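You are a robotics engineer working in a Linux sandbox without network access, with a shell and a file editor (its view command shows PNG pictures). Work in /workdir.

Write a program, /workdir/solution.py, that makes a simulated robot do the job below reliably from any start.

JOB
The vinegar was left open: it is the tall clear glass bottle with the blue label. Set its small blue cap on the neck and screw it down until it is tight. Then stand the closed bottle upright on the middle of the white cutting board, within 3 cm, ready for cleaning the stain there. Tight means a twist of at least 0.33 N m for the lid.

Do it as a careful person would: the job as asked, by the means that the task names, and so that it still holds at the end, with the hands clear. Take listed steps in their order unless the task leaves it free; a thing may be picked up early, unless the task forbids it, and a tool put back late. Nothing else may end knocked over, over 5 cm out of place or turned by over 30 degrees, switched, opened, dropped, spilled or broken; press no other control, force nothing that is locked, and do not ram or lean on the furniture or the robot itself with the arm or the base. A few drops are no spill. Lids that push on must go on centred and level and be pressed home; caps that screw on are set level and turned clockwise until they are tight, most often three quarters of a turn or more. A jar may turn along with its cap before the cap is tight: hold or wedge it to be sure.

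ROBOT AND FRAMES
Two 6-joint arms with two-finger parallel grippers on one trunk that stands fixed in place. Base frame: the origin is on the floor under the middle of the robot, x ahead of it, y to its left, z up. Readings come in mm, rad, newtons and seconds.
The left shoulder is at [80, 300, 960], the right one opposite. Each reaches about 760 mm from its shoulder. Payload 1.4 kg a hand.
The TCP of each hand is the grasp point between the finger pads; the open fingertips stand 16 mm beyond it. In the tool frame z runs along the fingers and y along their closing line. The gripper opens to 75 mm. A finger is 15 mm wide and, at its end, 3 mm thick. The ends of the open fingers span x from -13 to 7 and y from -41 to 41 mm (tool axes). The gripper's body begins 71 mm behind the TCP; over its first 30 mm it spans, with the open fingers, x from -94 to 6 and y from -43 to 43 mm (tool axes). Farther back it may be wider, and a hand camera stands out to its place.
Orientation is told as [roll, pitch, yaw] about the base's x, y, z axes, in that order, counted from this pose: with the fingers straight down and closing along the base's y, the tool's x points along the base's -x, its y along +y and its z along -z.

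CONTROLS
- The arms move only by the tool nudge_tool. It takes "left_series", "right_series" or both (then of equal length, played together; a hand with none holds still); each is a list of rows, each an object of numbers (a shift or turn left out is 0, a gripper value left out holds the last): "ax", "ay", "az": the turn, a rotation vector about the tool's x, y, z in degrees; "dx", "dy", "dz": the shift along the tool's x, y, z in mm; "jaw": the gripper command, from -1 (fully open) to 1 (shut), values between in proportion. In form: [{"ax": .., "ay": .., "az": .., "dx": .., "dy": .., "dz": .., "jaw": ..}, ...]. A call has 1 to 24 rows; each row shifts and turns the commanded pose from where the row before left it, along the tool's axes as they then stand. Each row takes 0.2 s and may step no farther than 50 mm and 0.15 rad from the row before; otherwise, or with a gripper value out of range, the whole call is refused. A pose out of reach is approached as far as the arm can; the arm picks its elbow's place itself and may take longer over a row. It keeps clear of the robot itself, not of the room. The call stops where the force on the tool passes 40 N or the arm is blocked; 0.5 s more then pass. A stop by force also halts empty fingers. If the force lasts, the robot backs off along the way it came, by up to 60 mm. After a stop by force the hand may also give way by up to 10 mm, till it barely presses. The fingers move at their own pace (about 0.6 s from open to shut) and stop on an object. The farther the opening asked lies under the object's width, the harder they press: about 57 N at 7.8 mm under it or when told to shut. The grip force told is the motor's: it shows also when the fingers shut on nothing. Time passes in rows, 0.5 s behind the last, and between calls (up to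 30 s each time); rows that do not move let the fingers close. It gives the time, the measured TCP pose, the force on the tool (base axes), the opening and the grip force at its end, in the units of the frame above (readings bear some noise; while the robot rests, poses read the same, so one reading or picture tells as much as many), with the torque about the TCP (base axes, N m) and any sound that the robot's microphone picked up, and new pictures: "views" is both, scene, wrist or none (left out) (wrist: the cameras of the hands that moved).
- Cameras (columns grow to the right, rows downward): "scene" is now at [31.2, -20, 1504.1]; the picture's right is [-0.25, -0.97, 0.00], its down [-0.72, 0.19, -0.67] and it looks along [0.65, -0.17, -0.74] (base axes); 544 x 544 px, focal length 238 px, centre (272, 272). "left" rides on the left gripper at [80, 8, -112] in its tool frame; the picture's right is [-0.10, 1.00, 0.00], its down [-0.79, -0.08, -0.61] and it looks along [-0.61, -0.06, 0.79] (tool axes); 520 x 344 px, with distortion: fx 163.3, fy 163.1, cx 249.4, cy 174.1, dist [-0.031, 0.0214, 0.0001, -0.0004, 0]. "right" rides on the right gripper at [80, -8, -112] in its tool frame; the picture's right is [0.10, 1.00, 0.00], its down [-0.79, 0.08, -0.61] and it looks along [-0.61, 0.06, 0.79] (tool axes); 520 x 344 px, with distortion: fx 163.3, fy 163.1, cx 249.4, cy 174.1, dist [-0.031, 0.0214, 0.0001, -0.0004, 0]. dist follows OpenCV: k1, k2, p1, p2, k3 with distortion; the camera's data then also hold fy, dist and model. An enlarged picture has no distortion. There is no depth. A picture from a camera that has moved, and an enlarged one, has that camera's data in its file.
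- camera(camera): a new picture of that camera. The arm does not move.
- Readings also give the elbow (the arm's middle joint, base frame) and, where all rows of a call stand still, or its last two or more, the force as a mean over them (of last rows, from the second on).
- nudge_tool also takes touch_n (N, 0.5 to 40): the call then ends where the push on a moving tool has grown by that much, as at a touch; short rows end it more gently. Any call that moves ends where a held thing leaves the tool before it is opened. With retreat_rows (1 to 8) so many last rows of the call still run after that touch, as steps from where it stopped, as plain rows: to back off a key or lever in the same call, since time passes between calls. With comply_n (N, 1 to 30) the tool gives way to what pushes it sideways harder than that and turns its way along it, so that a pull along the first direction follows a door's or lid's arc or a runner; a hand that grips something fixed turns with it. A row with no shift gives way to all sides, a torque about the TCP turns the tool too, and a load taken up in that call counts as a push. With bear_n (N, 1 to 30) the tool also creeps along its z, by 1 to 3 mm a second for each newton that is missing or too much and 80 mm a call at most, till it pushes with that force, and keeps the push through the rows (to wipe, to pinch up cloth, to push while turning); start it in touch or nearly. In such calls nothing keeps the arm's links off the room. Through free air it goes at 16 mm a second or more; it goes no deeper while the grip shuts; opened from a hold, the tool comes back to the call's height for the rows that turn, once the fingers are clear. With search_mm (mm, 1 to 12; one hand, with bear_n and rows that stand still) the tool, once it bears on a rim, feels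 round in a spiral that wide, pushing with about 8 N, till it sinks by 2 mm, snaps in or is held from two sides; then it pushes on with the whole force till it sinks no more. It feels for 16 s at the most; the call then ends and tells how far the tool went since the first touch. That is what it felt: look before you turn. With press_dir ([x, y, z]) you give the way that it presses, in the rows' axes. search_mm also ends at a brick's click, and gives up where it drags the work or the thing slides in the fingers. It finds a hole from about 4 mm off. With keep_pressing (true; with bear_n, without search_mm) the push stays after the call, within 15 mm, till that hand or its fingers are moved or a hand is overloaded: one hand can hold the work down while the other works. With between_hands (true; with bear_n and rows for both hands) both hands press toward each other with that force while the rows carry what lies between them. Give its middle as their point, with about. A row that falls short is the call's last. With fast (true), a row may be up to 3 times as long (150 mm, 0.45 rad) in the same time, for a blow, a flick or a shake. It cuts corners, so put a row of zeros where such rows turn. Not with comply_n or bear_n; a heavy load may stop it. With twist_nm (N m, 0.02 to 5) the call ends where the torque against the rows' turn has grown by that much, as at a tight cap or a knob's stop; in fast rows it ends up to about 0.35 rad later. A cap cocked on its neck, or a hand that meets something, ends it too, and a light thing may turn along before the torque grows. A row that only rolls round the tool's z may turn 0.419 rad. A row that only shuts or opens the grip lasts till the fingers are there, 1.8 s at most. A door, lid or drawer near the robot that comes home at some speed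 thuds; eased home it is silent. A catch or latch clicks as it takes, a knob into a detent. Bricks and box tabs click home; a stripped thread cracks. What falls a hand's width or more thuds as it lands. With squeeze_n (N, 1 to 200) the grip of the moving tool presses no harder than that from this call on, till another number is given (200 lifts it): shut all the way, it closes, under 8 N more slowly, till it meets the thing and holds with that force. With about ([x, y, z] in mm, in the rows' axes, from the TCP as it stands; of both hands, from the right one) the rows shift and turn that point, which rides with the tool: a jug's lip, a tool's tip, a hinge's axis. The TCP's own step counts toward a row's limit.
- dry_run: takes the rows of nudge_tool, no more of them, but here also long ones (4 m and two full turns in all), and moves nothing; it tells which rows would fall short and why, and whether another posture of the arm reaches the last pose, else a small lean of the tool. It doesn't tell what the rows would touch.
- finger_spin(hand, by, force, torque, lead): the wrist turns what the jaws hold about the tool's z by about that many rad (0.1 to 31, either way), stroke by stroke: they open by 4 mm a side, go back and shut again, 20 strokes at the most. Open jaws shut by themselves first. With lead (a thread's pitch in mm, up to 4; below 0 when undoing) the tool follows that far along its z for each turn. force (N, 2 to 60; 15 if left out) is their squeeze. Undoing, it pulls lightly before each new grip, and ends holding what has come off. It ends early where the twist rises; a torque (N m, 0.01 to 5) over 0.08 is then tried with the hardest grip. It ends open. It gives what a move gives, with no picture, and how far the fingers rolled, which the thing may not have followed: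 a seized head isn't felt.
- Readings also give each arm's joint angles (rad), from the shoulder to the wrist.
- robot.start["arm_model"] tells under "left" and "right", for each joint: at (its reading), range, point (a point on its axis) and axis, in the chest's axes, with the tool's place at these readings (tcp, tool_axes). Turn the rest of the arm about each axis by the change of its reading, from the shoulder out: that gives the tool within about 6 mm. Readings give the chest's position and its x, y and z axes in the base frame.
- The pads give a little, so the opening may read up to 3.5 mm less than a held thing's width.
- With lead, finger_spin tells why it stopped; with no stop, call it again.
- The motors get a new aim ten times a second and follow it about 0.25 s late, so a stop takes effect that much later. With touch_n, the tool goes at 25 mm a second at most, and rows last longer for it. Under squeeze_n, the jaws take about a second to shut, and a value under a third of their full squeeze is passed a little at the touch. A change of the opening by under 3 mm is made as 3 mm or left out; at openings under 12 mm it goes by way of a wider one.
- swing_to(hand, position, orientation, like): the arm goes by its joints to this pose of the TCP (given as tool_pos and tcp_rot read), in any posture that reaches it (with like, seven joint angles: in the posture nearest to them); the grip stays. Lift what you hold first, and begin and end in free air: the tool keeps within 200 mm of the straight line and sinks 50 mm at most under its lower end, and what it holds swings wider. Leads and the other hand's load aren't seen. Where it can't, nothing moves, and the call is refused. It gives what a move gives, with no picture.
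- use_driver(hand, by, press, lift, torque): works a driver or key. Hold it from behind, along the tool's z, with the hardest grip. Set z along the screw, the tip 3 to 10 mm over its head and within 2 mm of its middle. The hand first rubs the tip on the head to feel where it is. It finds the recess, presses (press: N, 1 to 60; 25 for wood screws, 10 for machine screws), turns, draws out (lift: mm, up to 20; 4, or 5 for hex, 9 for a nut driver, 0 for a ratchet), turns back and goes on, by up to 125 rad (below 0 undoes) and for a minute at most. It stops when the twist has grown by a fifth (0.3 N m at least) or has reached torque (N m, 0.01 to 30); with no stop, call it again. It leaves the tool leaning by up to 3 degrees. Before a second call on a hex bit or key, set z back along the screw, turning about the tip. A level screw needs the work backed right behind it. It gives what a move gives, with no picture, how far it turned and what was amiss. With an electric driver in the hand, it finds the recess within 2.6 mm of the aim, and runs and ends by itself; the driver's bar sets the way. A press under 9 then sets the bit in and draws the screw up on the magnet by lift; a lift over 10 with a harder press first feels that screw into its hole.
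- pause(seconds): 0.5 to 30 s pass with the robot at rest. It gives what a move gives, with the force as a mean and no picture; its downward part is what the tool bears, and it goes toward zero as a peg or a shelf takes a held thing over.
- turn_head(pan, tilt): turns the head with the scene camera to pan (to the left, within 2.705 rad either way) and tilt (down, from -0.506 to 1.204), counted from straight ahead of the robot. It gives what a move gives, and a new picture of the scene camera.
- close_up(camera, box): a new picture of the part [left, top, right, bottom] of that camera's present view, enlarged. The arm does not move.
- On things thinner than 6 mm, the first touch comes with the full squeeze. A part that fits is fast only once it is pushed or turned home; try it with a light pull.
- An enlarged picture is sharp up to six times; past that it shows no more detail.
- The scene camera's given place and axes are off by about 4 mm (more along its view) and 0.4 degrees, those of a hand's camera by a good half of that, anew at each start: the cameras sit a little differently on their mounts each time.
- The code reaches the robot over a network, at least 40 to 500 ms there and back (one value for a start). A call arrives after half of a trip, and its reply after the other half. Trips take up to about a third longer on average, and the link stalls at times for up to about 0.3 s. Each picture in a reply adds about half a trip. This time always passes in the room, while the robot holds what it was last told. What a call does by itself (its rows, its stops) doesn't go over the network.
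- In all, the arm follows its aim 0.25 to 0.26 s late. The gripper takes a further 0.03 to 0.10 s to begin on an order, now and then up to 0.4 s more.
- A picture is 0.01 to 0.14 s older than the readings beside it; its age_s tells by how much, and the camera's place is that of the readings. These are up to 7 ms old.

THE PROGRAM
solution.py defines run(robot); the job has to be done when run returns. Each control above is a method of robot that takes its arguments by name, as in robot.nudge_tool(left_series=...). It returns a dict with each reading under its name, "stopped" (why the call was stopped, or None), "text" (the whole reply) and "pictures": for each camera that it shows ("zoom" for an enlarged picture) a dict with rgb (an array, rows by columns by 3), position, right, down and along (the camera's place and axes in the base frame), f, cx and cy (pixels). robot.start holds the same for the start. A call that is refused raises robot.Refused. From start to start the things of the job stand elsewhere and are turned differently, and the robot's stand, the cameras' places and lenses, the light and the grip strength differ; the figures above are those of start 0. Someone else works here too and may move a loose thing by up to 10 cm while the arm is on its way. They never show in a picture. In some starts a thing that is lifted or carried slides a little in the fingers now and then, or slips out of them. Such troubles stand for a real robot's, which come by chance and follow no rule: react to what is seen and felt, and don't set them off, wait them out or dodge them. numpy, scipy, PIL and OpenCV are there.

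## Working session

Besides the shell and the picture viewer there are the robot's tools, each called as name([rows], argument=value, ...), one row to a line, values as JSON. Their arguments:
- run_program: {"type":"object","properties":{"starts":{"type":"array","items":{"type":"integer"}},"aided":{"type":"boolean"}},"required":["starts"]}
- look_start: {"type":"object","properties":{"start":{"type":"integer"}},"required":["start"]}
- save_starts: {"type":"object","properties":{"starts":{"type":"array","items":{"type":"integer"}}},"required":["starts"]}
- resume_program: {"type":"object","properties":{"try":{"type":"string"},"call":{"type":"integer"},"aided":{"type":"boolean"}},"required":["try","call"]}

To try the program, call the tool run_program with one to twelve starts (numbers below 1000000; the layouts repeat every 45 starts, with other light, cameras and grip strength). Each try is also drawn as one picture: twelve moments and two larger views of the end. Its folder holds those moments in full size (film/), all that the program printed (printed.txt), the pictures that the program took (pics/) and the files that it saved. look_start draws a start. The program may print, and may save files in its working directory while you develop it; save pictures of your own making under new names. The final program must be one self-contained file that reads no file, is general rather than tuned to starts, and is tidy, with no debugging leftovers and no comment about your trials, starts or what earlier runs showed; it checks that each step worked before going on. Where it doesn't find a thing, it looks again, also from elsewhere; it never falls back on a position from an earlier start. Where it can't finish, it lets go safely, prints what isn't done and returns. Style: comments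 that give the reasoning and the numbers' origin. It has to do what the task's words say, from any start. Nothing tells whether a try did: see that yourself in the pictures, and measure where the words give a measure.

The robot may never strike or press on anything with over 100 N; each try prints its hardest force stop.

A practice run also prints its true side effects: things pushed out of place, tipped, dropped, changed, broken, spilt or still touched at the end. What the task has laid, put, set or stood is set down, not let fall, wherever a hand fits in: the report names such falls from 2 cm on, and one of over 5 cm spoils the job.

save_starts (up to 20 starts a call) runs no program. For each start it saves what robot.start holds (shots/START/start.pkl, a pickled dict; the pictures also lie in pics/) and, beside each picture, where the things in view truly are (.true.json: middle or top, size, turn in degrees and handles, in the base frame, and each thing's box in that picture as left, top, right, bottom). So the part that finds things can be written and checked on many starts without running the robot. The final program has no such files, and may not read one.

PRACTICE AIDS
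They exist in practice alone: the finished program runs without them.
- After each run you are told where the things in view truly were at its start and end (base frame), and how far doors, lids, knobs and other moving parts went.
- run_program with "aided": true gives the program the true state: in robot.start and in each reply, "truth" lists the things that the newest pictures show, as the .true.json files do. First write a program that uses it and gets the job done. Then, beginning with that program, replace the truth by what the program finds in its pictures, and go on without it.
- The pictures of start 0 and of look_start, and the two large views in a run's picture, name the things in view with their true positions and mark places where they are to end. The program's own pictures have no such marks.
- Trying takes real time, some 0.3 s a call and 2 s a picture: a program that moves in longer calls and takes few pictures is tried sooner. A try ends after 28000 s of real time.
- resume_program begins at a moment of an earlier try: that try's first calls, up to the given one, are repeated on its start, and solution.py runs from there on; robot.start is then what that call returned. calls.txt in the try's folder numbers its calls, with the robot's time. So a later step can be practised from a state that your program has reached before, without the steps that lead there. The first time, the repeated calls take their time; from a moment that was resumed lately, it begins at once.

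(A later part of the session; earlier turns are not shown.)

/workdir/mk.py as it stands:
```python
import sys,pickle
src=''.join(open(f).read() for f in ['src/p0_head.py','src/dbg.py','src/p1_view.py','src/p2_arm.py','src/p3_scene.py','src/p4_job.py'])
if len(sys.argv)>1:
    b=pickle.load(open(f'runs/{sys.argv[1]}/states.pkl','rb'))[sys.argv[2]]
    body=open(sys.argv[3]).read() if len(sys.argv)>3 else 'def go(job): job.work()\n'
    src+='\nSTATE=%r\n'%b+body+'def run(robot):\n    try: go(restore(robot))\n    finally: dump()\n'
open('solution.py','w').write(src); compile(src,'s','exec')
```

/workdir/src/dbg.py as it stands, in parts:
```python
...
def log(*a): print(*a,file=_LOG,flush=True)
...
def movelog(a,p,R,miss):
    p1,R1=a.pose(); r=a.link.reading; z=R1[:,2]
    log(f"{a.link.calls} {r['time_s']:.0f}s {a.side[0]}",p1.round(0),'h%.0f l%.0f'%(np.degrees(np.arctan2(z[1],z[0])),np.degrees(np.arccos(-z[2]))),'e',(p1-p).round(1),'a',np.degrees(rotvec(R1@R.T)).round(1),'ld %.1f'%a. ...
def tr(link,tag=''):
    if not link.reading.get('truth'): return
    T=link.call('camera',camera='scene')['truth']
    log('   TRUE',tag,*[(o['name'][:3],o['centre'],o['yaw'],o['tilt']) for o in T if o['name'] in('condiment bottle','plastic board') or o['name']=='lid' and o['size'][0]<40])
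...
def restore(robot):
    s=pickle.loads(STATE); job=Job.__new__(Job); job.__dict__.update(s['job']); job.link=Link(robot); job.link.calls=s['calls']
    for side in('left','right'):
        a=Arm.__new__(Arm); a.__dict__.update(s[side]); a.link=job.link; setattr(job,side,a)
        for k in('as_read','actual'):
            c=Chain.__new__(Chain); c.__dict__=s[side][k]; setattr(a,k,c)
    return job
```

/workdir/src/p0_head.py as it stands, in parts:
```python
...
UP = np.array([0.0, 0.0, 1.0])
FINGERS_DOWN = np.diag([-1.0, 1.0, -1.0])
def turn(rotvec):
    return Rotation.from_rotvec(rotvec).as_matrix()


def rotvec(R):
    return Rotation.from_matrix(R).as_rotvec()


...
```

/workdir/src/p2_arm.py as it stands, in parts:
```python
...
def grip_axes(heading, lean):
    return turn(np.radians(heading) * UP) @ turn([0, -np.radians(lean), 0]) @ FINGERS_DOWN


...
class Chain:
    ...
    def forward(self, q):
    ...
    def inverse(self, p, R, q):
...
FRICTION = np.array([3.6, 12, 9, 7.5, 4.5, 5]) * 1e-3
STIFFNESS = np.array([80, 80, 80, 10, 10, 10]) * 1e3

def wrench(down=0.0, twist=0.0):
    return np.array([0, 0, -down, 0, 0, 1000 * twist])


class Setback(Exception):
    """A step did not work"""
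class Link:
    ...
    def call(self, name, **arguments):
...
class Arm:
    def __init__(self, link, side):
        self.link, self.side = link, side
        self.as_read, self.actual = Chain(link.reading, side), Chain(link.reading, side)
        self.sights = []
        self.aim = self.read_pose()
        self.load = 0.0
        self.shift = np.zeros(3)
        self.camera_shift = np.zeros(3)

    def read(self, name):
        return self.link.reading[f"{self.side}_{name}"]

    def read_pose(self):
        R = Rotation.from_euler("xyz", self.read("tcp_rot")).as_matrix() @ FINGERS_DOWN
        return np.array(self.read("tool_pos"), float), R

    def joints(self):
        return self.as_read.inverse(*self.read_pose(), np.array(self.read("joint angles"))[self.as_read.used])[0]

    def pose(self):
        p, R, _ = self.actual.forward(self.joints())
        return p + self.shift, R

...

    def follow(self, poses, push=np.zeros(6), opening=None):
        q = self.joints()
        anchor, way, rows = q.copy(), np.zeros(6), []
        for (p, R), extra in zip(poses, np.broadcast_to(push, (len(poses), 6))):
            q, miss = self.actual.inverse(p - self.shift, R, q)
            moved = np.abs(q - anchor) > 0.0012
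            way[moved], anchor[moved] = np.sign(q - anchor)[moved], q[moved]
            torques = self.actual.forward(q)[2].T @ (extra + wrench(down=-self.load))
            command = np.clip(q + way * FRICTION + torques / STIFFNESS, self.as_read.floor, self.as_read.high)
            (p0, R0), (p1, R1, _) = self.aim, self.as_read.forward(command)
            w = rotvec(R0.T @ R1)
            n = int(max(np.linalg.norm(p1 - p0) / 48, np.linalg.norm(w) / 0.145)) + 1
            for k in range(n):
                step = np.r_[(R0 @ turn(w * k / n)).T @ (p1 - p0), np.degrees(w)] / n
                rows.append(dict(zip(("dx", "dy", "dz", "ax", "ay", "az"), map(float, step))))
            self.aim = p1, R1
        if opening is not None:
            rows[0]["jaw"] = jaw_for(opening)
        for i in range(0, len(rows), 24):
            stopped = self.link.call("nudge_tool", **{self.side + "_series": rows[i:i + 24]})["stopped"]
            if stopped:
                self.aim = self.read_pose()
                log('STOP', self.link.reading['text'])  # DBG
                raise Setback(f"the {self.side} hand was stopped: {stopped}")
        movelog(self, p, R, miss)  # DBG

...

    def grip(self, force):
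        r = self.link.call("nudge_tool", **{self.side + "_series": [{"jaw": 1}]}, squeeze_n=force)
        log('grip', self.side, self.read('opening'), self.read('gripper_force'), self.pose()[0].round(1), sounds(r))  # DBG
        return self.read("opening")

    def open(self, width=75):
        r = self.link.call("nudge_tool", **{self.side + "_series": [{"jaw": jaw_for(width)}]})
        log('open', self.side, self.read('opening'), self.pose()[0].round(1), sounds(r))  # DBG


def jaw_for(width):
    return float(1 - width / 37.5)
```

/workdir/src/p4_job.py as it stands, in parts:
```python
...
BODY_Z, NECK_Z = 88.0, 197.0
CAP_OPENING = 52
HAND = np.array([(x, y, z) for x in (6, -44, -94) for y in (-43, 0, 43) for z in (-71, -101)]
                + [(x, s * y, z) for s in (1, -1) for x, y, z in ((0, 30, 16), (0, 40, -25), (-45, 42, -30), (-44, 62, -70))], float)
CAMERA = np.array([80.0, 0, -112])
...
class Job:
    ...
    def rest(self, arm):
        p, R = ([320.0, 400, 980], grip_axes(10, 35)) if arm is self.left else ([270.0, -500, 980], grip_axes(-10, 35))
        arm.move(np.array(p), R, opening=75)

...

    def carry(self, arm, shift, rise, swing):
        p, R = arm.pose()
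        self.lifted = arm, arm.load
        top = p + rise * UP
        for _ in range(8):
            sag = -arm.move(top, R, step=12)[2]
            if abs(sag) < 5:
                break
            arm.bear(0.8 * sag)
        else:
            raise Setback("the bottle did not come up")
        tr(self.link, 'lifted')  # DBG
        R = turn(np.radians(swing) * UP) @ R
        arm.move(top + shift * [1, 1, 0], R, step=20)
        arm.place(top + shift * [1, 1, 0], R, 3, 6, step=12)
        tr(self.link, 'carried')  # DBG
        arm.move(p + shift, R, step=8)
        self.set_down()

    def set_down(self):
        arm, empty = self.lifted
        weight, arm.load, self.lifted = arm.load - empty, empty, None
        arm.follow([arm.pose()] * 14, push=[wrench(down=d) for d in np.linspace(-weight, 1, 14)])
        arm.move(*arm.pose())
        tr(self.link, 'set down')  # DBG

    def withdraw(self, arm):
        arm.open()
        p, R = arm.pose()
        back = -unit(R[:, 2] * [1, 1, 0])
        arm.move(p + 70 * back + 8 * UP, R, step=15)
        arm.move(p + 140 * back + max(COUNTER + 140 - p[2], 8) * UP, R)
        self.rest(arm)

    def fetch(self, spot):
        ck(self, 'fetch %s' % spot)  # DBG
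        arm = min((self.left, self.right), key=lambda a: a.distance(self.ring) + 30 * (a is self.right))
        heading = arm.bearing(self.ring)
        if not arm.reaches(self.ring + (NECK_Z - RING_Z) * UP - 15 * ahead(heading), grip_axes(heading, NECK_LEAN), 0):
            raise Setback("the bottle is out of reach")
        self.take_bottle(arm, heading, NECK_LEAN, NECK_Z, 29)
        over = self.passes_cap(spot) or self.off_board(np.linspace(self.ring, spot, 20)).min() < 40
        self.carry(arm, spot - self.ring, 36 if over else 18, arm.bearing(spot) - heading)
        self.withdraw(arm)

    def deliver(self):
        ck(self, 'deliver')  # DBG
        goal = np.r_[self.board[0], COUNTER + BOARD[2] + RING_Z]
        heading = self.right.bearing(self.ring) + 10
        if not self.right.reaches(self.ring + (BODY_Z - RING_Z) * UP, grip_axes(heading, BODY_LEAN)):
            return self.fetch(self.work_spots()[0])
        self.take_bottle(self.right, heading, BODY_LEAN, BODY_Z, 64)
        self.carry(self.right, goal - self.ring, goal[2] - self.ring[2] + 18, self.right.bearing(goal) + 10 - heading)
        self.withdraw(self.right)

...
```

```bash
cd /workdir && cut -c1-450 runs/024*/log.txt | grep -v -E "^(left_|right_|chest|head|right j|stops)" | sed "s/('pla.*//"
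```

```text
a t 1.0999999999999943 pos [-0.4  0.2  6.6] rot [-0.5  0.5  0.1] gap 108 rot 14.9 dq [-0.08  -0.058 -0.122] q- [ 0.018  0.014 -0.019] [-4.0, -2.3, -13.7] None 
   TRUE  ('con', [601.0, 72.0, 967.0], -57.0, 2) ('lid', [604.0, 74.0, 1078.0], 3.0, 2) 
b t 1.1999999999999886 pos [-0.6 -0.6 13.5] rot [-0.8  1.1  0.1] gap 111 rot 15.6 dq [-0.083 -0.055 -0.136] q- [ 0.021  0.01  -0.006] [-2.7, -1.4, -11.1] None 
   TRUE  ('con', [601.0, 72.0, 975.0], -57.0, 2) ('lid', [605.0, 75.0, 1086.0], 3.0, 2) 
c t 1.3000000000000114 pos [  1.4 -63.6   9.4] rot [-1.4  2.4 -0.8] gap 97 rot 15.1 dq [-0.079 -0.026 -0.156] q- [ 0.032 -0.009  0.025] [12.9, 6.1, -8.5] None 
   TRUE  ('con', [604.0, 8.0, 971.0], -59.0, 4) ('lid', [611.0, 11.0, 1082.0], 2.0, 4) 
d t 1.1999999999999886 pos [-5.4 -1.8  3.8] rot [-1.   1.2  0.3] gap 79 rot 12.5 dq [-0.036 -0.054 -0.13 ] q- [-0.003  0.027  0.004] [-11.3, -7.1, -5.5] None 
   TRUE  ('con', [595.0, 73.0, 967.0], -57.0, 2) ('lid', [598.0, 75.0, 1078.0], 4.0, 2) 
e t 1.200000000000017 pos [-6.2 -1.2  0. ] rot [-1.   1.7  0.3] gap 6 rot 2.0 dq [ 0.016  0.001 -0.051] q- [-0.016 -0.001  0.051] [0.3, -0.3, 3.4] None 
   TRUE  ('con', [595.0, 73.0, 967.0], -57.0, 2) ('lid', [598.0, 75.0, 1078.0], 4.0, 2) 
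```

```bash
cd /workdir && python3 - <<'E'
s=open('src/p2_arm.py').read()
a=s.index("    def follow(self");b=s.index("    def grip(self")
s=s[:a]+'''    def commands(self, poses, push):
        q = self.joints()
        anchor, way, commands = q.copy(), np.zeros(6), []
        for (p, R), extra in zip(poses, np.broadcast_to(push, (len(poses), 6))):
            q, miss = self.actual.inverse(p - self.shift, R, q)
            moved = np.abs(q - anchor) > 0.0012
            way[moved], anchor[moved] = np.sign(q - anchor)[moved], q[moved]
            give = self.actual.forward(q)[2].T @ (extra + wrench(down=-self.load)) / STIFFNESS
            lead = self.bias + give + way * (self.friction + LOAD_FRICTION * np.abs(give))
            commands.append(np.clip(q + lead, self.as_read.floor, self.as_read.high))
        self.goal, self.way = q, way
        self.miss = miss  # DBG
        return commands

    def send(self, name, **arguments):
        stopped = self.link.call(name, **arguments)["stopped"]
        if stopped:
            self.aim = self.read_pose()
            log('STOP', self.link.reading['text'])  # DBG
            raise Setback(f"the {self.side} hand was stopped: {stopped}")

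    def follow(self, poses, push=np.zeros(6), opening=None):
        rows, aim = [], self.aim
        for command in self.commands(poses, push):
            (p0, R0), (p1, R1, _) = aim, self.as_read.forward(command)
            w = rotvec(R0.T @ R1)
            n = int(max(np.linalg.norm(p1 - p0) / 48, np.linalg.norm(w) / 0.145)) + 1
            for k in range(n):
                step = np.r_[(R0 @ turn(w * k / n)).T @ (p1 - p0), np.degrees(w)] / n
                rows.append(dict(zip(("dx", "dy", "dz", "ax", "ay", "az"), map(float, step))))
            aim = p1, R1
        if opening is not None:
            rows[0]["jaw"] = jaw_for(opening)
        for i in range(0, len(rows), 24):
            self.send("nudge_tool", **{self.side + "_series": rows[i:i + 24]})
        self.aim = aim
        movelog(self, *poses[-1], self.miss)  # DBG

    def heave(self, p, R):
        command, like = self.commands([(p, R)], np.zeros(6))[0], np.zeros(7)
        like[self.as_read.used] = command
        p1, R1, _ = self.as_read.forward(command)
        orientation = Rotation.from_matrix(R1 @ FINGERS_DOWN).as_euler("xyz")
        self.send("swing_to", hand=self.side, position=p1.tolist(), orientation=orientation.tolist(), like=like.tolist())
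        self.aim = p1, R1
        movelog(self, p, R, self.miss)  # DBG
        return self.pose()[0] - p

    def line(self, p, R, step=35):
        p0, R0 = self.pose()
        w = rotvec(R0.T @ R)
        n = int(1.5 * max(np.linalg.norm(p - p0) / step, np.linalg.norm(w) / (step * 0.003))) + 1
        f = np.arange(1, n + 1) / n
        return [(p0 + (p - p0) * s, R0 @ turn(w * s)) for s in f * f * (3 - 2 * f)]

    def move(self, p, R, step=35, **options):
        self.follow(self.line(p, R, step), **options)
        return self.pose()[0] - p

    def bear(self, sag):
        J = self.actual.forward(self.joints())[2][2]
        self.load += sag / (J * J / STIFFNESS).sum()

    def learn(self):
        short = LEARN * np.clip(self.goal - self.joints(), -FRICTION, FRICTION) * np.abs(self.way)
        self.friction = np.clip(self.friction + 0.6 * short * self.way, 0.3 * FRICTION, 2.5 * FRICTION)
        self.bias = np.clip(self.bias + 0.4 * short, -FRICTION, FRICTION)

    def place(self, p, R, within=1.5, height=3.0, **options):
        for _ in range(4):
            miss = self.move(p, R, **options)
            self.learn()
            if np.linalg.norm(miss[:2]) < within and abs(miss[2]) < height:
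                break
        return miss

'''+s[b:]
s=s.replace("        self.load = 0.0\n","        self.load = 0.0\n        self.friction, self.bias = FRICTION.copy(), np.zeros(6)\n")
s=s.replace("STIFFNESS = np","LOAD_FRICTION = np.array([0.1, 0.2, 0.14, 0.03, 0.03, 0.03])\nLEARN = 0.8\nSTIFFNESS = np")
open('src/p2_arm.py','w').write(s)
s=open('src/dbg.py').read()
s=s.replace("a=Arm.__new__(Arm); a.__dict__.update(s[side])","a=Arm.__new__(Arm); a.friction,a.bias=FRICTION.copy(),np.zeros(6); a.__dict__.update(s[side])")
open('src/dbg.py','w').write(s)
E
cat > g1.py <<'E'
def go(job):
    global LEARN
    for a,p0,R in ((job.left,np.array([590,100,1150.]),grip_axes(0,65)),(job.right,np.array([560,-150,960.]),grip_axes(30,70))):
      for LEARN in (0,0.5,0.9):
        rng=np.random.default_rng(1); a.friction,a.bias=FRICTION.copy(),np.zeros(6)
        a.move(p0,R); E=[];Q=[]
        for i in range(24):
            p=p0+rng.normal(size=3)*[3,3,4]
            E.append(a.move(p,R)); Q.append((a.goal-a.joints())*a.way); a.learn()
        E=np.array(E)
        log('RES',a.side,LEARN,np.sqrt((E[4:]**2).mean(0)),np.abs(E[4:]).max(0),'fr',a.friction*1e3,'bias',a.bias*1e3,'q',np.mean(Q,0)*1e3,np.std(Q,0)*1e3)
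      job.rest(a)
E
python3 mk.py 015_start2 153 g1.py
```

```text
(no output)
```

resume_program(try="015_start2", call=153, aided=true)

```text
start 2: the program ran to its end; ended at 338 s after 152 calls; force stops 0; side effects: none; picture: runs/025_start2/film.png
truly, at the start (base frame, mm): condiment bottle middle [600.0, 72.0, 966.0], turned -57.0 degrees; board top [626.0, -203.0, 861.0], turned 108.0 degrees; plastic board middle [626.0, -203.0, 855.0], turned 108.0 degrees; lid middle [620.0, 180.0, 859.0], turned -90.0 degrees
truly, at the end (base frame, mm): condiment bottle middle [601.0, 73.0, 966.0], turned -57.0 degrees; board top [626.0, -203.0, 861.0], turned 108.0 degrees; lid middle [601.0, 73.0, 1078.0], turned 4.0 degrees
truly, parts that move: top drawer unit drawer slides from 0 (shut) to 663 (open) mm: 0 at the start, 0 to 0 on the way, 0 at the end; kettle switch turns from 0 (shut) to 14 (open) degrees: 0 at the start, 0 to 0 on the way, 0 at the end; right pot cupboard door turns from 0 (shut) to 108 (open) degrees: 0 at the start, 0 to 0 on the way, 0 at the end
```

```bash
cd /workdir && grep RES runs/025*/log.txt
```

```text
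RES left 0 [1.05 0.85 2.78] [1.94 1.9  6.37] fr [ 3.6 12.   9.   7.5  4.5  5. ] bias [0. 0. 0. 0. 0. 0.] q [ 0.33  1.11 -0.65 -0.69  0.16 -1.08] [ 1.37  9.18 15.23  9.41  2.69  1.72]
RES left 0.5 [1.08 1.24 2.61] [2.15 2.79 7.04] fr [ 3.58 14.97  7.11  4.5   5.57  3.36] bias [-0.63  5.13 -7.24  4.3   0.25 -1.71] q [-0.06  0.38 -0.37 -0.45  0.05 -0.19] [ 2.32  6.2  12.66  8.18  2.78  2.38]
RES left 0.9 [1.27 1.11 2.92] [2.75 2.56 7.19] fr [3.76 7.23 3.88 3.49 1.35 3.01] bias [-0.57  3.02 -3.69 -0.88 -2.88  0.11] q [ 0.01 -0.1  -0.17 -1.32 -0.46 -0.16] [ 1.34  7.92 12.    9.64  3.32  2.81]
RES right 0 [0.63 0.89 2.26] [1.49 1.78 4.81] fr [ 3.6 12.   9.   7.5  4.5  5. ] bias [0. 0. 0. 0. 0. 0.] q [ 1.14  1.14 -0.18 -0.72  1.13 -0.36] [1.83 3.81 3.35 4.55 2.13 2.05]
RES right 0.5 [0.81 0.75 1.46] [2.06 1.72 3.77] fr [ 5.   13.7   9.78  2.3   6.26  4.19] bias [ 1.46 -5.01 -2.06  3.55  2.04 -0.9 ] q [ 0.14  0.24  0.02 -0.92  0.26 -0.11] [1.63 3.15 4.05 4.53 2.89 1.18]
RES right 0.9 [0.56 0.76 1.52] [1.13 1.69 2.8 ] fr [ 2.59 15.33  7.59  9.41  1.35  4.67] bias [ 1.76 -3.49  0.2  -2.45  1.78 -2.48] q [-0.05  0.26 -0.11 -0.19 -0.28 -0.03] [1.99 2.73 3.46 5.02 3.36 2.  ]
```

```bash
cd /workdir && cat > g1.py <<'E'
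def go(job):
    global LEARN
    a,p0,R=job.left,np.array([590,100,1150.]),grip_axes(0,65)
    for hold,step,LEARN in ((0,35,0),(3,35,0),(0,2,0),(2,2,0.6)):
        rng=np.random.default_rng(1); a.friction,a.bias=FRICTION.copy(),np.zeros(6)
        a.move(p0,R); E=[];Q=[]
        for i in range(18):
            p=p0+rng.normal(size=3)*[3,3,4]
            q0=a.joints()
            a.follow(a.line(p,R,step)+[(p,R)]*hold)
            E.append(a.pose()[0]-p); Q.append((a.goal-a.joints())*a.way)
            cmd=a.as_read.inverse(*a.aim,q0)[0]
            if step==35: log('DET',hold,'want',((a.goal-q0)*1e3).round()[1:4],'got',((a.joints()-q0)*1e3).round()[1:4],'lag',((cmd-a.joints())*1e3).round()[1:4],'read',(np.array(a.read('joint angles'))[[1,3,4]]*1e3-a.joints()[1:4]*1e3).round(),'elbow %.2f'%q0[2],a.read('ft_force'))
            a.learn()
        E=np.array(E)
        log('RES',hold,step,LEARN,np.sqrt((E[3:]**2).mean(0)),np.abs(E[3:]).max(0),'fr',a.friction*1e3,'bias',a.bias*1e3,'q',np.mean(Q,0)*1e3,np.std(Q,0)*1e3)
E
python3 mk.py 015_start2 153 g1.py
```

```text
(no output)
```

resume_program(try="015_start2", call=153, aided=true)

```text
start 2: the program ran to its end; ended at 305 s after 76 calls; force stops 0; side effects: none; picture: runs/026_start2/film.png
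truly, at the start (base frame, mm): condiment bottle middle [600.0, 72.0, 966.0], turned -57.0 degrees; board top [626.0, -203.0, 861.0], turned 108.0 degrees; plastic board middle [626.0, -203.0, 855.0], turned 108.0 degrees; lid middle [620.0, 180.0, 859.0], turned -90.0 degrees
truly, at the end (base frame, mm): condiment bottle middle [601.0, 73.0, 966.0], turned -57.0 degrees; board top [626.0, -203.0, 861.0], turned 108.0 degrees; lid middle [601.0, 73.0, 1078.0], turned 4.0 degrees; mug middle [860.0, -20.0, 897.0], turned 110.0 degrees; plastic board middle [626.0, -203.0, 855.0], turned 108.0 degrees
```

```bash
cd /workdir && grep -E "RES|DET" runs/026*/log.txt
```

```text
DET 0 want [  7. -14.   7.] got [  6. -18.  10.] lag [12. -6.  1.] read [ 3. -4.  3.] elbow 0.70 [-10.9, 3.4, -7.4]
DET 0 want [-31.  54. -21.] got [-37.  67. -29.] lag [-7. -5. -2.] read [ 2. -1. -1.] elbow 0.69 [11.2, -3.7, 6.3]
DET 0 want [ 23. -39.  18.] got [ 2. -6. -1.] lag [ 31. -43.  24.] read [ 2. -6.  4.] elbow 0.75 [-5.7, 3.2, -4.3]
DET 0 want [ 46. -80.  40.] got [ 44. -80.  41.] lag [13. -9.  3.] read [ 0. -2.  2.] elbow 0.75 [-7.9, 3.8, -4.7]
DET 0 want [-33.  78. -42.] got [-33.  88. -46.] lag [-14.  -1.  -8.] read [ 5. -5.  5.] elbow 0.67 [11.4, -4.8, 6.6]
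DET 0 want [ 27. -58.  24.] got [ 10. -34.  12.] lag [ 28. -34.  16.] read [-0.  1. -2.] elbow 0.75 [-10.4, 5.8, -7.2]
DET 0 want [-2.  3.  5.] got [-15.  30.  -7.] lag [ -1. -18.  16.] read [ 2. -5.  3.] elbow 0.72 [2.0, -0.5, -0.5]
DET 0 want [ 24. -63.  35.] got [ 15. -50.  28.] lag [ 19. -23.  11.] read [-1.  2. -0.] elbow 0.75 [-10.7, 5.8, -8.3]
DET 0 want [-27.  64. -31.] got [-22.  66. -30.] lag [-18.   6. -12.] read [ 0. -2. -1.] elbow 0.70 [8.8, -4.6, 4.6]
DET 0 want [ 25. -56.  20.] got [ 10. -27.   8.] lag [ 25. -40.  17.] read [ 2. -3.  3.] elbow 0.77 [-8.3, 3.0, -5.7]
DET 0 want [  72. -118.   43.] got [  66. -113.   41.] lag [ 18. -15.   6.] read [-1.  1. -0.] elbow 0.74 [-10.3, 4.3, -7.4]
DET 0 want [  6. -24.  19.] got [  2. -11.  11.] lag [ 15. -22.  12.] read [ 2. -3.  3.] elbow 0.63 [-7.7, 3.7, -4.9]
DET 0 want [-38.  68. -27.] got [-48. 101. -48.] lag [ -3. -25.  11.] read [ 3. -5.  4.] elbow 0.62 [-3.8, 2.8, -4.9]
DET 0 want [ 5. -8.  1.] got [ 4. -4. -3.] lag [ 12. -14.   9.] read [-3.  4. -4.] elbow 0.72 [7.9, -4.6, 5.8]
DET 0 want [  4. -20.  17.] got [-0.  2.  3.] lag [ 15. -32.  18.] read [-0.  1. -1.] elbow 0.71 [0.9, -0.3, -0.3]
DET 0 want [-8.  8. -4.] got [-14.  22. -16.] lag [-8. -6.  1.] read [2. 0. 1.] elbow 0.71 [-0.4, -0.1, -2.0]
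DET 0 want [ 21. -55.  36.] got [ 18. -56.  39.] lag [13. -9.  1.] read [ 2. -6.  3.] elbow 0.74 [2.9, -3.5, 3.0]
DET 0 want [-36.  80. -43.] got [-45.  99. -53.] lag [ -5. -11.  -1.] read [ 2. -3.  0.] elbow 0.68 [10.7, -4.5, 6.7]
RES 0 35 0 [1.12 0.89 2.27] [2.05 1.42 3.85] fr [ 3.6 12.   9.   7.5  4.5  5. ] bias [0. 0. 0. 0. 0. 0.] q [ 0.76  2.35  1.04  1.57  1.08 -0.88] [ 1.73  8.84 18.46 10.23  2.67  2.15]
DET 3 want [ 26. -47.  25.] got [ 15. -34.  18.] lag [ 22. -24.  11.] read [ 3. -5.  2.] elbow 0.74 [-6.4, 2.5, -4.1]
DET 3 want [-20.  36. -11.] got [-17.  42. -17.] lag [-17.   3.  -5.] read [ 2. -5.  3.] elbow 0.70 [6.4, -2.5, 2.8]
DET 3 want [ 13. -31.  15.] got [  7. -22.  13.] lag [ 17. -19.   6.] read [1. 1. 0.] elbow 0.74 [0.3, -0.3, 0.6]
DET 3 want [ 32. -56.  23.] got [ 17. -35.  13.] lag [ 26. -30.  15.] read [ 2. -1. -0.] elbow 0.72 [-5.4, 3.4, -3.8]
DET 3 want [-20.  57. -31.] got [-18.  53. -30.] lag [-15.  13. -12.] read [ 1.  0. -1.] elbow 0.69 [5.0, -1.7, 2.6]
DET 3 want [ 25. -44.  20.] got [ 15. -41.  17.] lag [ 21. -13.   7.] read [ 3. -4.  1.] elbow 0.74 [-0.5, 0.6, 1.5]
DET 3 want [-9. 24. -4.] got [-11.  42. -19.] lag [-11.  -9.   4.] read [ 4. -6.  5.] elbow 0.70 [3.9, -0.7, 0.8]
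DET 3 want [ 14. -54.  38.] got [  4. -50.  32.] lag [ 20. -14.  10.] read [ 3. -5.  2.] elbow 0.74 [-0.2, -1.4, 1.2]
DET 3 want [-25.  74. -32.] got [-28.  87. -43.] lag [-11.  -5.   1.] read [ 2. -3.  2.] elbow 0.69 [0.8, -0.5, -0.3]
DET 3 want [ 32. -68.  33.] got [ 28. -75.  35.] lag [15. -2.  2.] read [ 3. -5.  3.] elbow 0.78 [-6.3, 2.5, -3.7]
DET 3 want [ 62. -80.  28.] got [ 56. -75.  30.] lag [ 17. -15.   3.] read [ 2. -2.  2.] elbow 0.70 [-4.0, 1.9, -1.9]
DET 3 want [  6. -24.  16.] got [  1. -18.  16.] lag [ 16. -16.   4.] read [ 3. -4.  2.] elbow 0.63 [-5.3, 1.3, -3.6]
DET 3 want [-37.  74. -35.] got [-44.  93. -49.] lag [ -6. -10.   3.] read [ 2. -2.  2.] elbow 0.61 [5.8, -2.2, 2.9]
DET 3 want [ 2.  6. -6.] got [ -4.  31. -26.] lag [ 17. -17.   9.] read [ 2. -4.  2.] elbow 0.70 [3.1, -0.6, 2.8]
DET 3 want [  9. -41.  32.] got [  9. -46.  41.] lag [11. -4. -4.] read [ 3. -5.  1.] elbow 0.73 [-4.8, 2.7, -3.0]
DET 3 want [-12.  35. -26.] got [-16.  55. -40.] lag [-10. -12.   3.] read [-1.  3. -3.] elbow 0.69 [3.8, -2.8, 1.1]
DET 3 want [ 18. -60.  38.] got [ 15. -47.  34.] lag [ 15. -22.   8.] read [ 1. -2. -0.] elbow 0.74 [-3.1, 1.3, -2.9]
DET 3 want [-35.  66. -36.] got [-31.  62. -39.] lag [-17.  12.  -8.] read [ 0. -0.  1.] elbow 0.69 [4.2, -0.9, 3.1]
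RES 3 35 0 [1.12 0.63 2.84] [1.82 1.41 5.1 ] fr [ 3.6 12.   9.   7.5  4.5  5. ] bias [0. 0. 0. 0. 0. 0.] q [-0.    3.96 -1.71 -3.53 -0.33 -1.41] [ 1.57  5.51 12.72  8.41  3.12  2.66]
RES 0 2 0 [0.83 0.43 1.54] [1.45 1.06 2.46] fr [ 3.6 12.   9.   7.5  4.5  5. ] bias [0. 0. 0. 0. 0. 0.] q [0.37 2.36 2.1  0.51 1.49 0.15] [ 0.92  7.99 14.3   7.88  2.62  2.08]
RES 2 2 0.6 [1.03 0.99 4.  ] [1.82 1.86 7.06] fr [4.12 8.1  2.7  2.25 5.83 4.39] bias [ 1.04  6.65 -5.88  3.64 -0.16 -0.49] q [ 0.08 -0.19 -2.89 -0.62  0.21 -0.16] [ 1.46  7.08 15.1   8.39  1.86  2.82]
```

```bash
cd /workdir && python3 - <<'E'
s=open('src/p2_arm.py').read()
a=s.index("    def learn(self");b=s.index("    def grip(self")
s=s[:a]+'''    def place(self, p, R, within=1.5, height=3.0, **options):
        for _ in range(4):
            miss = self.move(p, R, **options)
            if np.linalg.norm(miss[:2]) < within and abs(miss[2]) < height:
                break
            self.bear(-0.3 * np.clip(miss[2], -10, 10))
        return miss

'''+s[b:]
s=s.replace("        self.friction, self.bias = FRICTION.copy(), np.zeros(6)\n","").replace("LEARN = 0.8\n","")
s=s.replace("lead = self.bias + give + way * (self.friction +","lead = give + way * (FRICTION +").replace("        self.goal, self.way = q, way\n","")
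s=s.replace("(step * 0.003))) + 1\n","(step * 0.003), 3)) + 1\n")
open('src/p2_arm.py','w').write(s)
s=open('src/dbg.py').read()
s=s.replace("a.friction,a.bias=FRICTION.copy(),np.zeros(6); ","")
open('src/dbg.py','w').write(s)

s=open('src/p4_job.py').read()
a=s.index("    def carry(self");b=s.index("    def withdraw(self")
s=s[:a]+'''    def carry(self, arm, shift, rise, swing):
        p, R = arm.pose()
        self.lifted = arm, arm.load
        arm.load += 0.7 * BOTTLE_WEIGHT

        def fly(point, axes, tolerance):
            for _ in range(8):
                sag = -arm.heave(point, axes)[2]
                arm.bear(0.6 * np.clip(sag, -15, 15))
                if abs(sag) < tolerance:
                    return
            raise Setback("the bottle does not follow the hand")

        fly(p + 12 * UP, R, 5)
        fly(p + rise * UP, R, 5)
        tr(self.link, 'lifted')  # DBG
        steps = int(np.linalg.norm(shift[:2]) / 35) + 1
        for s in np.arange(1, steps + 1) / steps:
            axes = turn(np.radians(s * swing) * UP) @ R
            fly(p + s * shift * [1, 1, 0] + rise * UP, axes, 7)
        tr(self.link, 'carried')  # DBG
        for height in np.linspace(rise - shift[2], -4, 4)[1:]:
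            arm.heave(p + shift + height * UP, axes)
        tr(self.link, 'lowered')  # DBG
        self.set_down(axes)

    def set_down(self, R):
        (arm, empty), self.lifted = self.lifted, None
        p = arm.pose()[0]
        for arm.load in np.linspace(arm.load, empty, 5)[1:]:
            arm.heave(p - 2 * UP, R)
        arm.move(*arm.pose())
        tr(self.link, 'set down')  # DBG

'''+s[b:]
s=s.replace("            self.set_down()\n","            self.set_down(self.lifted[0].pose()[1])\n")
s=s.replace("CAP_OPENING = 52\n","CAP_OPENING = 52\nBOTTLE_WEIGHT = 7.0\n")
open('src/p4_job.py','w').write(s)
E
python3 mk.py 015_start2 153
```

```text
(no output)
```

resume_program(try="015_start2", call=153, aided=true)

```text
start 2: the program ran to its end; ended at 241 s after 51 calls; force stops 0; side effects: none; picture: runs/027_start2/film.png
truly, at the start (base frame, mm): condiment bottle middle [600.0, 72.0, 966.0], turned -57.0 degrees; board top [626.0, -203.0, 861.0], turned 108.0 degrees; plastic board middle [626.0, -203.0, 855.0], turned 108.0 degrees; lid middle [620.0, 180.0, 859.0], turned -90.0 degrees
truly, at the end (base frame, mm): condiment bottle middle [633.0, -202.0, 977.0], turned -83.0 degrees; board top [626.0, -203.0, 861.0], turned 109.0 degrees
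truly, parts that move: top drawer unit drawer slides from 0 (shut) to 663 (open) mm: 0 at the start, 0 to 0 on the way, 0 at the end; second drawer unit drawer slides from 0 (shut) to 663 (open) mm: 0 at the start, 0 to 0 on the way, 0 at the end
Done
```

```bash
cd /workdir && cut -c1-200 runs/027*/log.txt | grep -v -E "^(left_|right_|chest|head|right j|stops|  (cap|bottle|board) score)"
```

```text
SURVEY edge 512.0 board (array([ 630.17, -209.95]), np.float64(0.3141592653589793)) ring [ 600.    65.5 1066. ] capped True cap [604.5  73.  859. ]
   TRUE survey ('con', [601.0, 73.0, 966.0], -57.0, 0) ('lid', [601.0, 73.0, 1078.0], 4.0, 0)
== CK deliver call 157
158 194s r [503. -29. 987.] h44 l70 e [ 0.2 -0.6 -1.4] a [-0.3  0.1 -0.2] ld 0.0 Fz -0.8 Tz -0.03 o 75.0  
cal right [ 0.09 -0.11  0.02] [0.37 0.11 0.11 2.1  0.83 0.07]
  fit 0 screwed_cap [ 602.56   68.16 1079.16] [2.56 2.66 1.16] [0. 0.] 0.84 [1. 1. 1.]
161 196s r [544.   9. 988.] h44 l70 e [ 1.  -0.7 -0.1] a [-0.1  0.1  0. ] ld 0.0 Fz -0.2 Tz 0.04 o 75.0  
  fit 1 screwed_cap [ 600.08   64.7  1077.49] [ 0.08 -0.8  -0.51] [0. 0.] 0.78 [1. 1. 1.]
164 199s r [559.  25. 938.] h44 l70 e [ 0.7 -0.6  0. ] a [-0.1  0.1 -0.1] ld 0.0 Fz 1.0 Tz 0.08 o 75.0  
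165 201s r [602.  66. 938.] h44 l70 e [ 0.6 -1.3  0.3] a [ 0.1 -0.3  0.3] ld 0.0 Fz 0.0 Tz 0.09 o 75.0  
grip right 63.5 55.6 [601.6  66.5 938.7] 
167 204s r [602.  65. 939.] h44 l70 e [ 0.8 -1.2  0.4] a [-0.  -0.   0.1] ld 0.0 Fz 0.2 Tz -0.07 o 63.5  
   TRUE took bottle ('con', [602.0, 72.0, 967.0], -57.0, 0) ('lid', [602.0, 72.0, 1078.0], 3.0, 0) ('pla', [626.0, -203.0, 855.0], 108.0, 0)
169 205s r [601.  65. 944.] h44 l69 e [-1.1 -0.4 -7.2] a [-0.5  0.5  0. ] ld 4.9 Fz -9.1 Tz -0.02 o 63.5  
170 206s r [601.  65. 944.] h44 l69 e [-1.4 -0.5 -6.9] a [-0.5  0.8 -0.1] ld 5.3 Fz -9.5 Tz -0.06 o 63.5  
171 207s r [602.  63. 945.] h44 l69 e [-0.2 -2.  -6.5] a [-0.6  0.8 -0. ] ld 5.6 Fz -8.9 Tz -0.02 o 63.5  
172 208s r [601.  65. 944.] h44 l69 e [-1.8 -0.5 -6.8] a [-0.6  0.8 -0. ] ld 5.9 Fz -6.3 Tz 0.01 o 63.5  
173 209s r [602.  63. 945.] h44 l69 e [-0.8 -1.9 -5.7] a [-0.6  0.7 -0. ] ld 6.3 Fz -11.0 Tz -0.03 o 63.5  
174 210s r [602.  66. 949.] h44 l70 e [-0.6  1.  -2.4] a [-0.   0.2  0. ] ld 6.6 Fz -10.8 Tz 0.01 o 63.5  
175 211s r [602.  63. 959.] h44 l69 e [-0.9 -1.9 -8.9] a [-0.6  0.9 -0.1] ld 6.7 Fz -11.9 Tz 0.0 o 63.5  
176 212s r [603.  67. 968.] h44 l70 e [0.2 1.5 0.4] a [ 0.1 -0.3  0. ] ld 7.2 Fz -8.7 Tz -0.05 o 63.5  
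   TRUE lifted ('con', [602.0, 72.0, 990.0], -57.0, 1) ('lid', [603.0, 72.0, 1101.0], 3.0, 1) ('pla', [626.0, -203.0, 855.0], 108.0, 0)
178 213s r [606.  30. 966.] h41 l70 e [-0.3 -0.6 -2.6] a [-0.1  0.3 -0.3] ld 7.1 Fz -7.5 Tz 0.07 o 63.5  
179 214s r [610.  -6. 965.] h38 l69 e [ 0.5 -2.2 -3.2] a [-0.2  0.4 -0.1] ld 7.3 Fz -7.9 Tz 0.03 o 63.5  
180 215s r [615. -40. 968.] h34 l70 e [ 0.9 -2.  -0.3] a [ 0.1 -0.1 -0.4] ld 7.4 Fz -6.9 Tz 0.12 o 63.5  
181 216s r [618. -74. 968.] h32 l70 e [ 0.6 -1.8 -0.4] a [-0.1  0.1  0.1] ld 7.5 Fz -8.7 Tz 0.09 o 63.5  
182 217s r [ 622. -109.  968.] h29 l70 e [ 0.8 -1.7 -0.1] a [ 0.2 -0.  -0. ] ld 7.5 Fz -7.5 Tz 0.11 o 63.5  
183 218s r [ 625. -143.  969.] h25 l70 e [-0.1 -1.6  0.6] a [-0.1 -0.2 -0.3] ld 7.5 Fz -8.5 Tz 0.05 o 63.5  
184 218s r [ 629. -177.  969.] h22 l70 e [ 0.1 -0.9  0.7] a [-0.  -0.4 -0.1] ld 7.5 Fz -10.8 Tz 0.05 o 63.5  
185 219s r [ 631. -212.  966.] h19 l70 e [-1.4 -1.5 -1.9] a [-0.   0.2 -0. ] ld 7.4 Fz -8.0 Tz 0.02 o 63.5  
   TRUE carried ('con', [628.0, -204.0, 990.0], -83.0, 1) ('pla', [626.0, -203.0, 855.0], 108.0, 0) ('lid', [630.0, -205.0, 1101.0], -22.0, 1)
187 221s r [ 634. -211.  961.] h19 l70 e [ 1.3 -0.5 -0.1] a [ 0.1 -0.4 -0.1] ld 7.5 Fz -4.1 Tz 0.04 o 63.5  
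188 222s r [ 634. -211.  952.] h19 l70 e [ 1.  -0.5 -1. ] a [ 0.1 -0.3 -0.2] ld 7.5 Fz -5.6 Tz 0.03 o 63.5  
189 222s r [ 636. -210.  952.] h19 l71 e [ 3.2 -0.   6.1] a [ 0.1 -1.5  0.1] ld 7.5 Fz -3.0 Tz -0.02 o 63.5  
   TRUE lowered ('con', [632.0, -202.0, 978.0], -82.0, 1) ('pla', [626.0, -203.0, 855.0], 108.0, 0) ('lid', [631.0, -203.0, 1089.0], -22.0, 1)
191 224s r [ 637. -210.  951.] h19 l70 e [ 1.1 -0.1  1.2] a [-0.  -0.1 -0. ] ld 5.6 Fz -5.1 Tz 0.01 o 63.5  
192 224s r [ 636. -211.  952.] h19 l70 e [ 0.7 -1.2  2. ] a [ 0.  -0.4 -0.1] ld 3.8 Fz -4.8 Tz -0.05 o 63.5  
193 225s r [ 636. -210.  950.] h19 l70 e [ 0.4  0.3 -0.6] a [-0.1 -0.2  0.1] ld 1.9 Fz -1.0 Tz 0.03 o 63.5  
194 226s r [ 636. -211.  950.] h19 l70 e [ 0.2 -0.4 -0.4] a [-0.2 -0.1 -0. ] ld 0.0 Fz -3.0 Tz 0.03 o 63.5  
195 228s r [ 636. -211.  949.] h19 l70 e [ 0.1 -0.2 -0.8] a [-0.2  0.1 -0. ] ld 0.0 Fz 0.0 Tz -0.01 o 63.5  
   TRUE set down ('con', [634.0, -202.0, 978.0], -83.0, 0) ('pla', [626.0, -203.0, 855.0], 109.0, 0) ('lid', [634.0, -202.0, 1089.0], -22.0, 0)
open right 75.0 [ 636. -211.  949.] 
198 232s r [ 569. -234.  955.] h19 l69 e [-0.5 -0.1 -1.5] a [ 0.2  0.5 -0.3] ld 0.0 Fz -0.2 Tz -0.06 o 75.0  
199 233s r [ 504. -257.  990.] h19 l70 e [ 0.2 -0.6 -0.1] a [ 0.1  0.2 -0.2] ld 0.0 Fz -0.7 Tz -0.06 o 75.0  
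200 237s r [ 269. -500.  978.] h-10 l35 e [-0.9  0.3 -1.7] a [0.3 0.4 0. ] ld 0.0 Fz 1.0 Tz 0.06 o 75.0  
SURVEY edge 512.0 board (array([ 630.17, -209.95]), np.float64(0.3141592653589793)) ring [ 629.99 -206.38 1077.  ] capped True cap [ 657.  -208.5  859. ]
   TRUE survey ('con', [633.0, -202.0, 977.0], -83.0, 0)
```

```bash
cd /workdir && sed -i 's/0.7 \* BOTTLE_WEIGHT/0.85 * BOTTLE_WEIGHT/; s/36 if over else 18/40 if over else 22/; s/self.ring\[2\] + 18, self.right/self.ring[2] + 24, self.right/; s/fly(p + 12 \* UP, R, 5)/fly(p + 15 * UP, R, 5)/' src/p4_job.py && python3 mk.py
cat > lg.sh <<'E'
#!/bin/bash
# compact log
cut -c1-${W:-200} runs/$1*/log.txt | grep -v -E "^(left_|right_|chest|head|right j|left j|stops|  (cap|bottle|board) score)" | sed "s/('pla.*//"
E
chmod +x lg.sh
cat > ev.sh <<'E'
#!/bin/bash
# events only
for d in "$@"; do for f in runs/$d*/; do echo "=== $f"; grep -E "^(SURVEY|SETBACK|== CK|  seated|  closed|  span|stopped)|TRUE (survey|setback)|MISS|thud|crack|click" $f/log.txt | cut -c1-${W:-190} | sed "s/('pla.*//; s/np.float64//; s/array//"; done; done
E
chmod +x ev.sh
```

```text
(no output)
```

run_program(starts=[0,24,34,31], aided=true)

```text
start 0: the program ran to its end; ended at 380 s after 246 calls; force stops 0; side effects: none; picture: runs/028_start0/film.png
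truly, at the start (base frame, mm): condiment bottle middle [748.0, 0.0, 966.0], turned -23.0 degrees; board top [658.0, -350.0, 861.0], turned 94.0 degrees; plastic board middle [658.0, -350.0, 855.0], turned 94.0 degrees; lid middle [620.0, 130.0, 859.0], turned -90.0 degrees
truly, at the end (base frame, mm): condiment bottle middle [671.0, -349.0, 977.0], turned -66.0 degrees; board top [658.0, -350.0, 861.0], turned 94.0 degrees; plastic board middle [658.0, -350.0, 855.0], turned 94.0 degrees; lid middle [671.0, -349.0, 1089.0], turned -32.0 degrees
truly, parts that move: kettle switch turns from 0 (shut) to 14 (open) degrees: 0 at the start, 0 to 0 on the way, 0 at the end; right pot cupboard door turns from 0 (shut) to 108 (open) degrees: 0 at the start, 0 to 0 on the way, 0 at the end; top drawer unit drawer slides from 0 (shut) to 663 (open) mm: 0 at the start, 0 to 0 on the way, 0 at the end; second drawer unit drawer slides from 0 (shut) to 663 (open) mm: 0 at the start, 0 to 0 on the way, 0 at the end
Done

start 24: the program ran to its end; ended at 146 s after 112 calls; force stops 0; side effects: none; picture: runs/028_start24/film.png
truly, at the start (base frame, mm): condiment bottle middle [749.0, 60.0, 966.0], turned 68.0 degrees; board top [709.0, -296.0, 861.0], turned -94.0 degrees; plastic board middle [709.0, -296.0, 855.0], turned -94.0 degrees; lid middle [670.0, 130.0, 859.0], turned -90.0 degrees
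truly, at the end (base frame, mm): condiment bottle middle [749.0, 60.0, 966.0], turned 68.0 degrees; board top [709.0, -296.0, 861.0], turned -94.0 degrees; lid middle [644.0, 272.0, 859.0], turned -82.0 degrees
truly, parts that move: kettle switch turns from 0 (shut) to 14 (open) degrees: 0 at the start, 0 to 0 on the way, 0 at the end; right pot cupboard door turns from 0 (shut) to 108 (open) degrees: 0 at the start, 0 to 0 on the way, 0 at the end; left pot cupboard door turns from 0 (shut) to 108 (open) degrees: 0 at the start, 0 to 0 on the way, 0 at the end
Not done: ["the left hand's camera does not show the ring where it should be", "the left hand's camera does not show the ring where it should be", "the left hand's camera does not show the ring where it should be", "the left hand's camera does not show the ring where it should be"]

start 34: the program crashed; ended at 32 s after 20 calls; force stops 2, the hardest at 40 N; side effects: none; picture: runs/028_start34/film.png
truly, at the start (base frame, mm): condiment bottle middle [552.0, 111.0, 966.0], turned 12.0 degrees; board top [574.0, -240.0, 861.0], turned -118.0 degrees; plastic board middle [574.0, -240.0, 855.0], turned -118.0 degrees; lid middle [570.0, 180.0, 859.0], turned -90.0 degrees; top drawer unit drawer middle [773.0, -340.0, 726.0], slid to 0.0 (shut 0.0, open 663.0); left pot cupboard door middle [489.0, 409.0, 460.0], turned to 0.0 degrees (shut 0.0, open 108.0)
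truly, at the end (base frame, mm): condiment bottle middle [552.0, 111.0, 966.0], turned 12.0 degrees; board top [574.0, -240.0, 861.0], turned -118.0 degrees; lid middle [570.0, 180.0, 859.0], turned -90.0 degrees; mug middle [810.0, -20.0, 897.0], turned 110.0 degrees; teaspoon middle [890.0, 40.0, 857.0], turned -5.0 degrees; plastic board middle [574.0, -240.0, 855.0], turned -118.0 degrees; kettle base middle [1050.0, 398.0, 861.0], turned -90.0 degrees; left pot cupboard door middle [489.0, 409.0, 460.0], turned to 0.0 degrees (shut 0.0, open 108.0); kettle middle [1050.0, 367.0, 964.0], turned -90.0 degrees; emptied jam jar middle [985.0, 90.0, 901.0], turned -70.0 degrees; lid middle [985.0, 90.0, 949.0], turned -70.0 degrees
truly, parts that move: top drawer unit drawer slides from 0 (shut) to 663 (open) mm: 0 at the start, 0 to 0 on the way, 0 at the end; left pot cupboard door turns from 0 (shut) to 108 (open) degrees: 0 at the start, 0 to 0 on the way, 0 at the end
Traceback (most recent call last):
  File "solution.py", line 1029, in work
    self.next_step()()
    ~~~~~~~~~~~~~~~~^^
  File "solution.py", line 871, in park_cap
    self.pick_cap(STEEP_LEAN)
    ~~~~~~~~~~~~~^^^^^^^^^^^^
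  File "solution.py", line 817, in pick_cap
    arm.move(p - 130 * u + 110 * UP, R, opening=CAP_OPENING)
    ~~~~~~~~^^^^^^^^^^^^^^^^^^^^^^^^^^^^^^^^^^^^^^^^^^^^^^^^
  File "solution.py", line 449, in move
    self.follow(self.line(p, R, step), **options)
    ~~~~~~~~~~~^^^^^^^^^^^^^^^^^^^^^^^^^^^^^^^^^^
  File "solution.py", line 427, in follow
    self.send("nudge_tool", **{self.side + "_series": rows[i:i + 24]})
    ~~~~~~~~~^^^^^^^^^^^^^^^^^^^^^^^^^^^^^^^^^^^^^^^^^^^^^^^^^^^^^^^^^
  File "solution.py", line 412, in send
    raise Setback(f"the {self.side} hand was stopped: {stopped}")
<run_path>.Setback: the left hand was stopped: stopped in row 24 (left hand): the force on the tool passed its limit at 40 N (the readings are from after the stop); the commanded pose is now the measured one

During handling of the above exception, another exception occurred:

Traceback (most recent call last):
  File "solution.py", line 1045, in run
    job.work()
    ~~~~~~~~^^
  File "solution.py", line 1035, in work
    self.let_go()
    ~~~~~~~~~~~^^
  File "solution.py", line 1014, in let_go
    self.withdraw(arm)
    ~~~~~~~~~~~~~^^^^^
  File "solution.py", line 787, in withdraw
    arm.move(p + 70 * back + 8 * UP, R, step=15)
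    ~~~~~~~~^^^^^^^^^^^^^^^^^^^^^^^^^^^^^^^^^^^^
  File "solution.py", line 449, in move
    self.follow(self.line(p, R, step), **options)
    ~~~~~~~~~~~^^^^^^^^^^^^^^^^^^^^^^^^^^^^^^^^^^
  File "solution.py", line 427, in follow
    self.send("nudge_tool", **{self.side + "_series": rows[i:i + 24]})
    ~~~~~~~~~^^^^^^^^^^^^^^^^^^^^^^^^^^^^^^^^^^^^^^^^^^^^^^^^^^^^^^^^^
  File "solution.py", line 412, in send
    raise Setback(f"the {self.side} hand was stopped: {stopped}")
<run_path>.Setback: the left hand was stopped: stopped in row 3 (left hand): the force on the tool passed its limit at 40 N (the readings are from after the stop); the commanded pose is now the measured one

start 31: the program ran to its end; ended at 320 s after 263 calls; force stops 0; side effects: none; picture: runs/028_start31/film.png
truly, at the start (base frame, mm): condiment bottle middle [696.0, 150.0, 966.0], turned -130.0 degrees; board top [626.0, -83.0, 861.0], turned 83.0 degrees; lid middle [620.0, 180.0, 859.0], turned -90.0 degrees; plastic board middle [626.0, -83.0, 855.0], turned 83.0 degrees
truly, at the end (base frame, mm): condiment bottle middle [632.0, -79.0, 977.0], turned -152.0 degrees; board top [626.0, -83.0, 861.0], turned 82.0 degrees
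truly, parts that move: kettle switch turns from 0 (shut) to 14 (open) degrees: 0 at the start, 0 to 0 on the way, 0 at the end; right pot cupboard door turns from 0 (shut) to 108 (open) degrees: 0 at the start, 0 to 0 on the way, 0 at the end; left pot cupboard door turns from 0 (shut) to 108 (open) degrees: 0 at the start, 0 to 0 on the way, 0 at the end; top drawer unit drawer slides from 0 (shut) to 663 (open) mm: 0 at the start, 0 to 0 on the way, 0 at the end
Done
```

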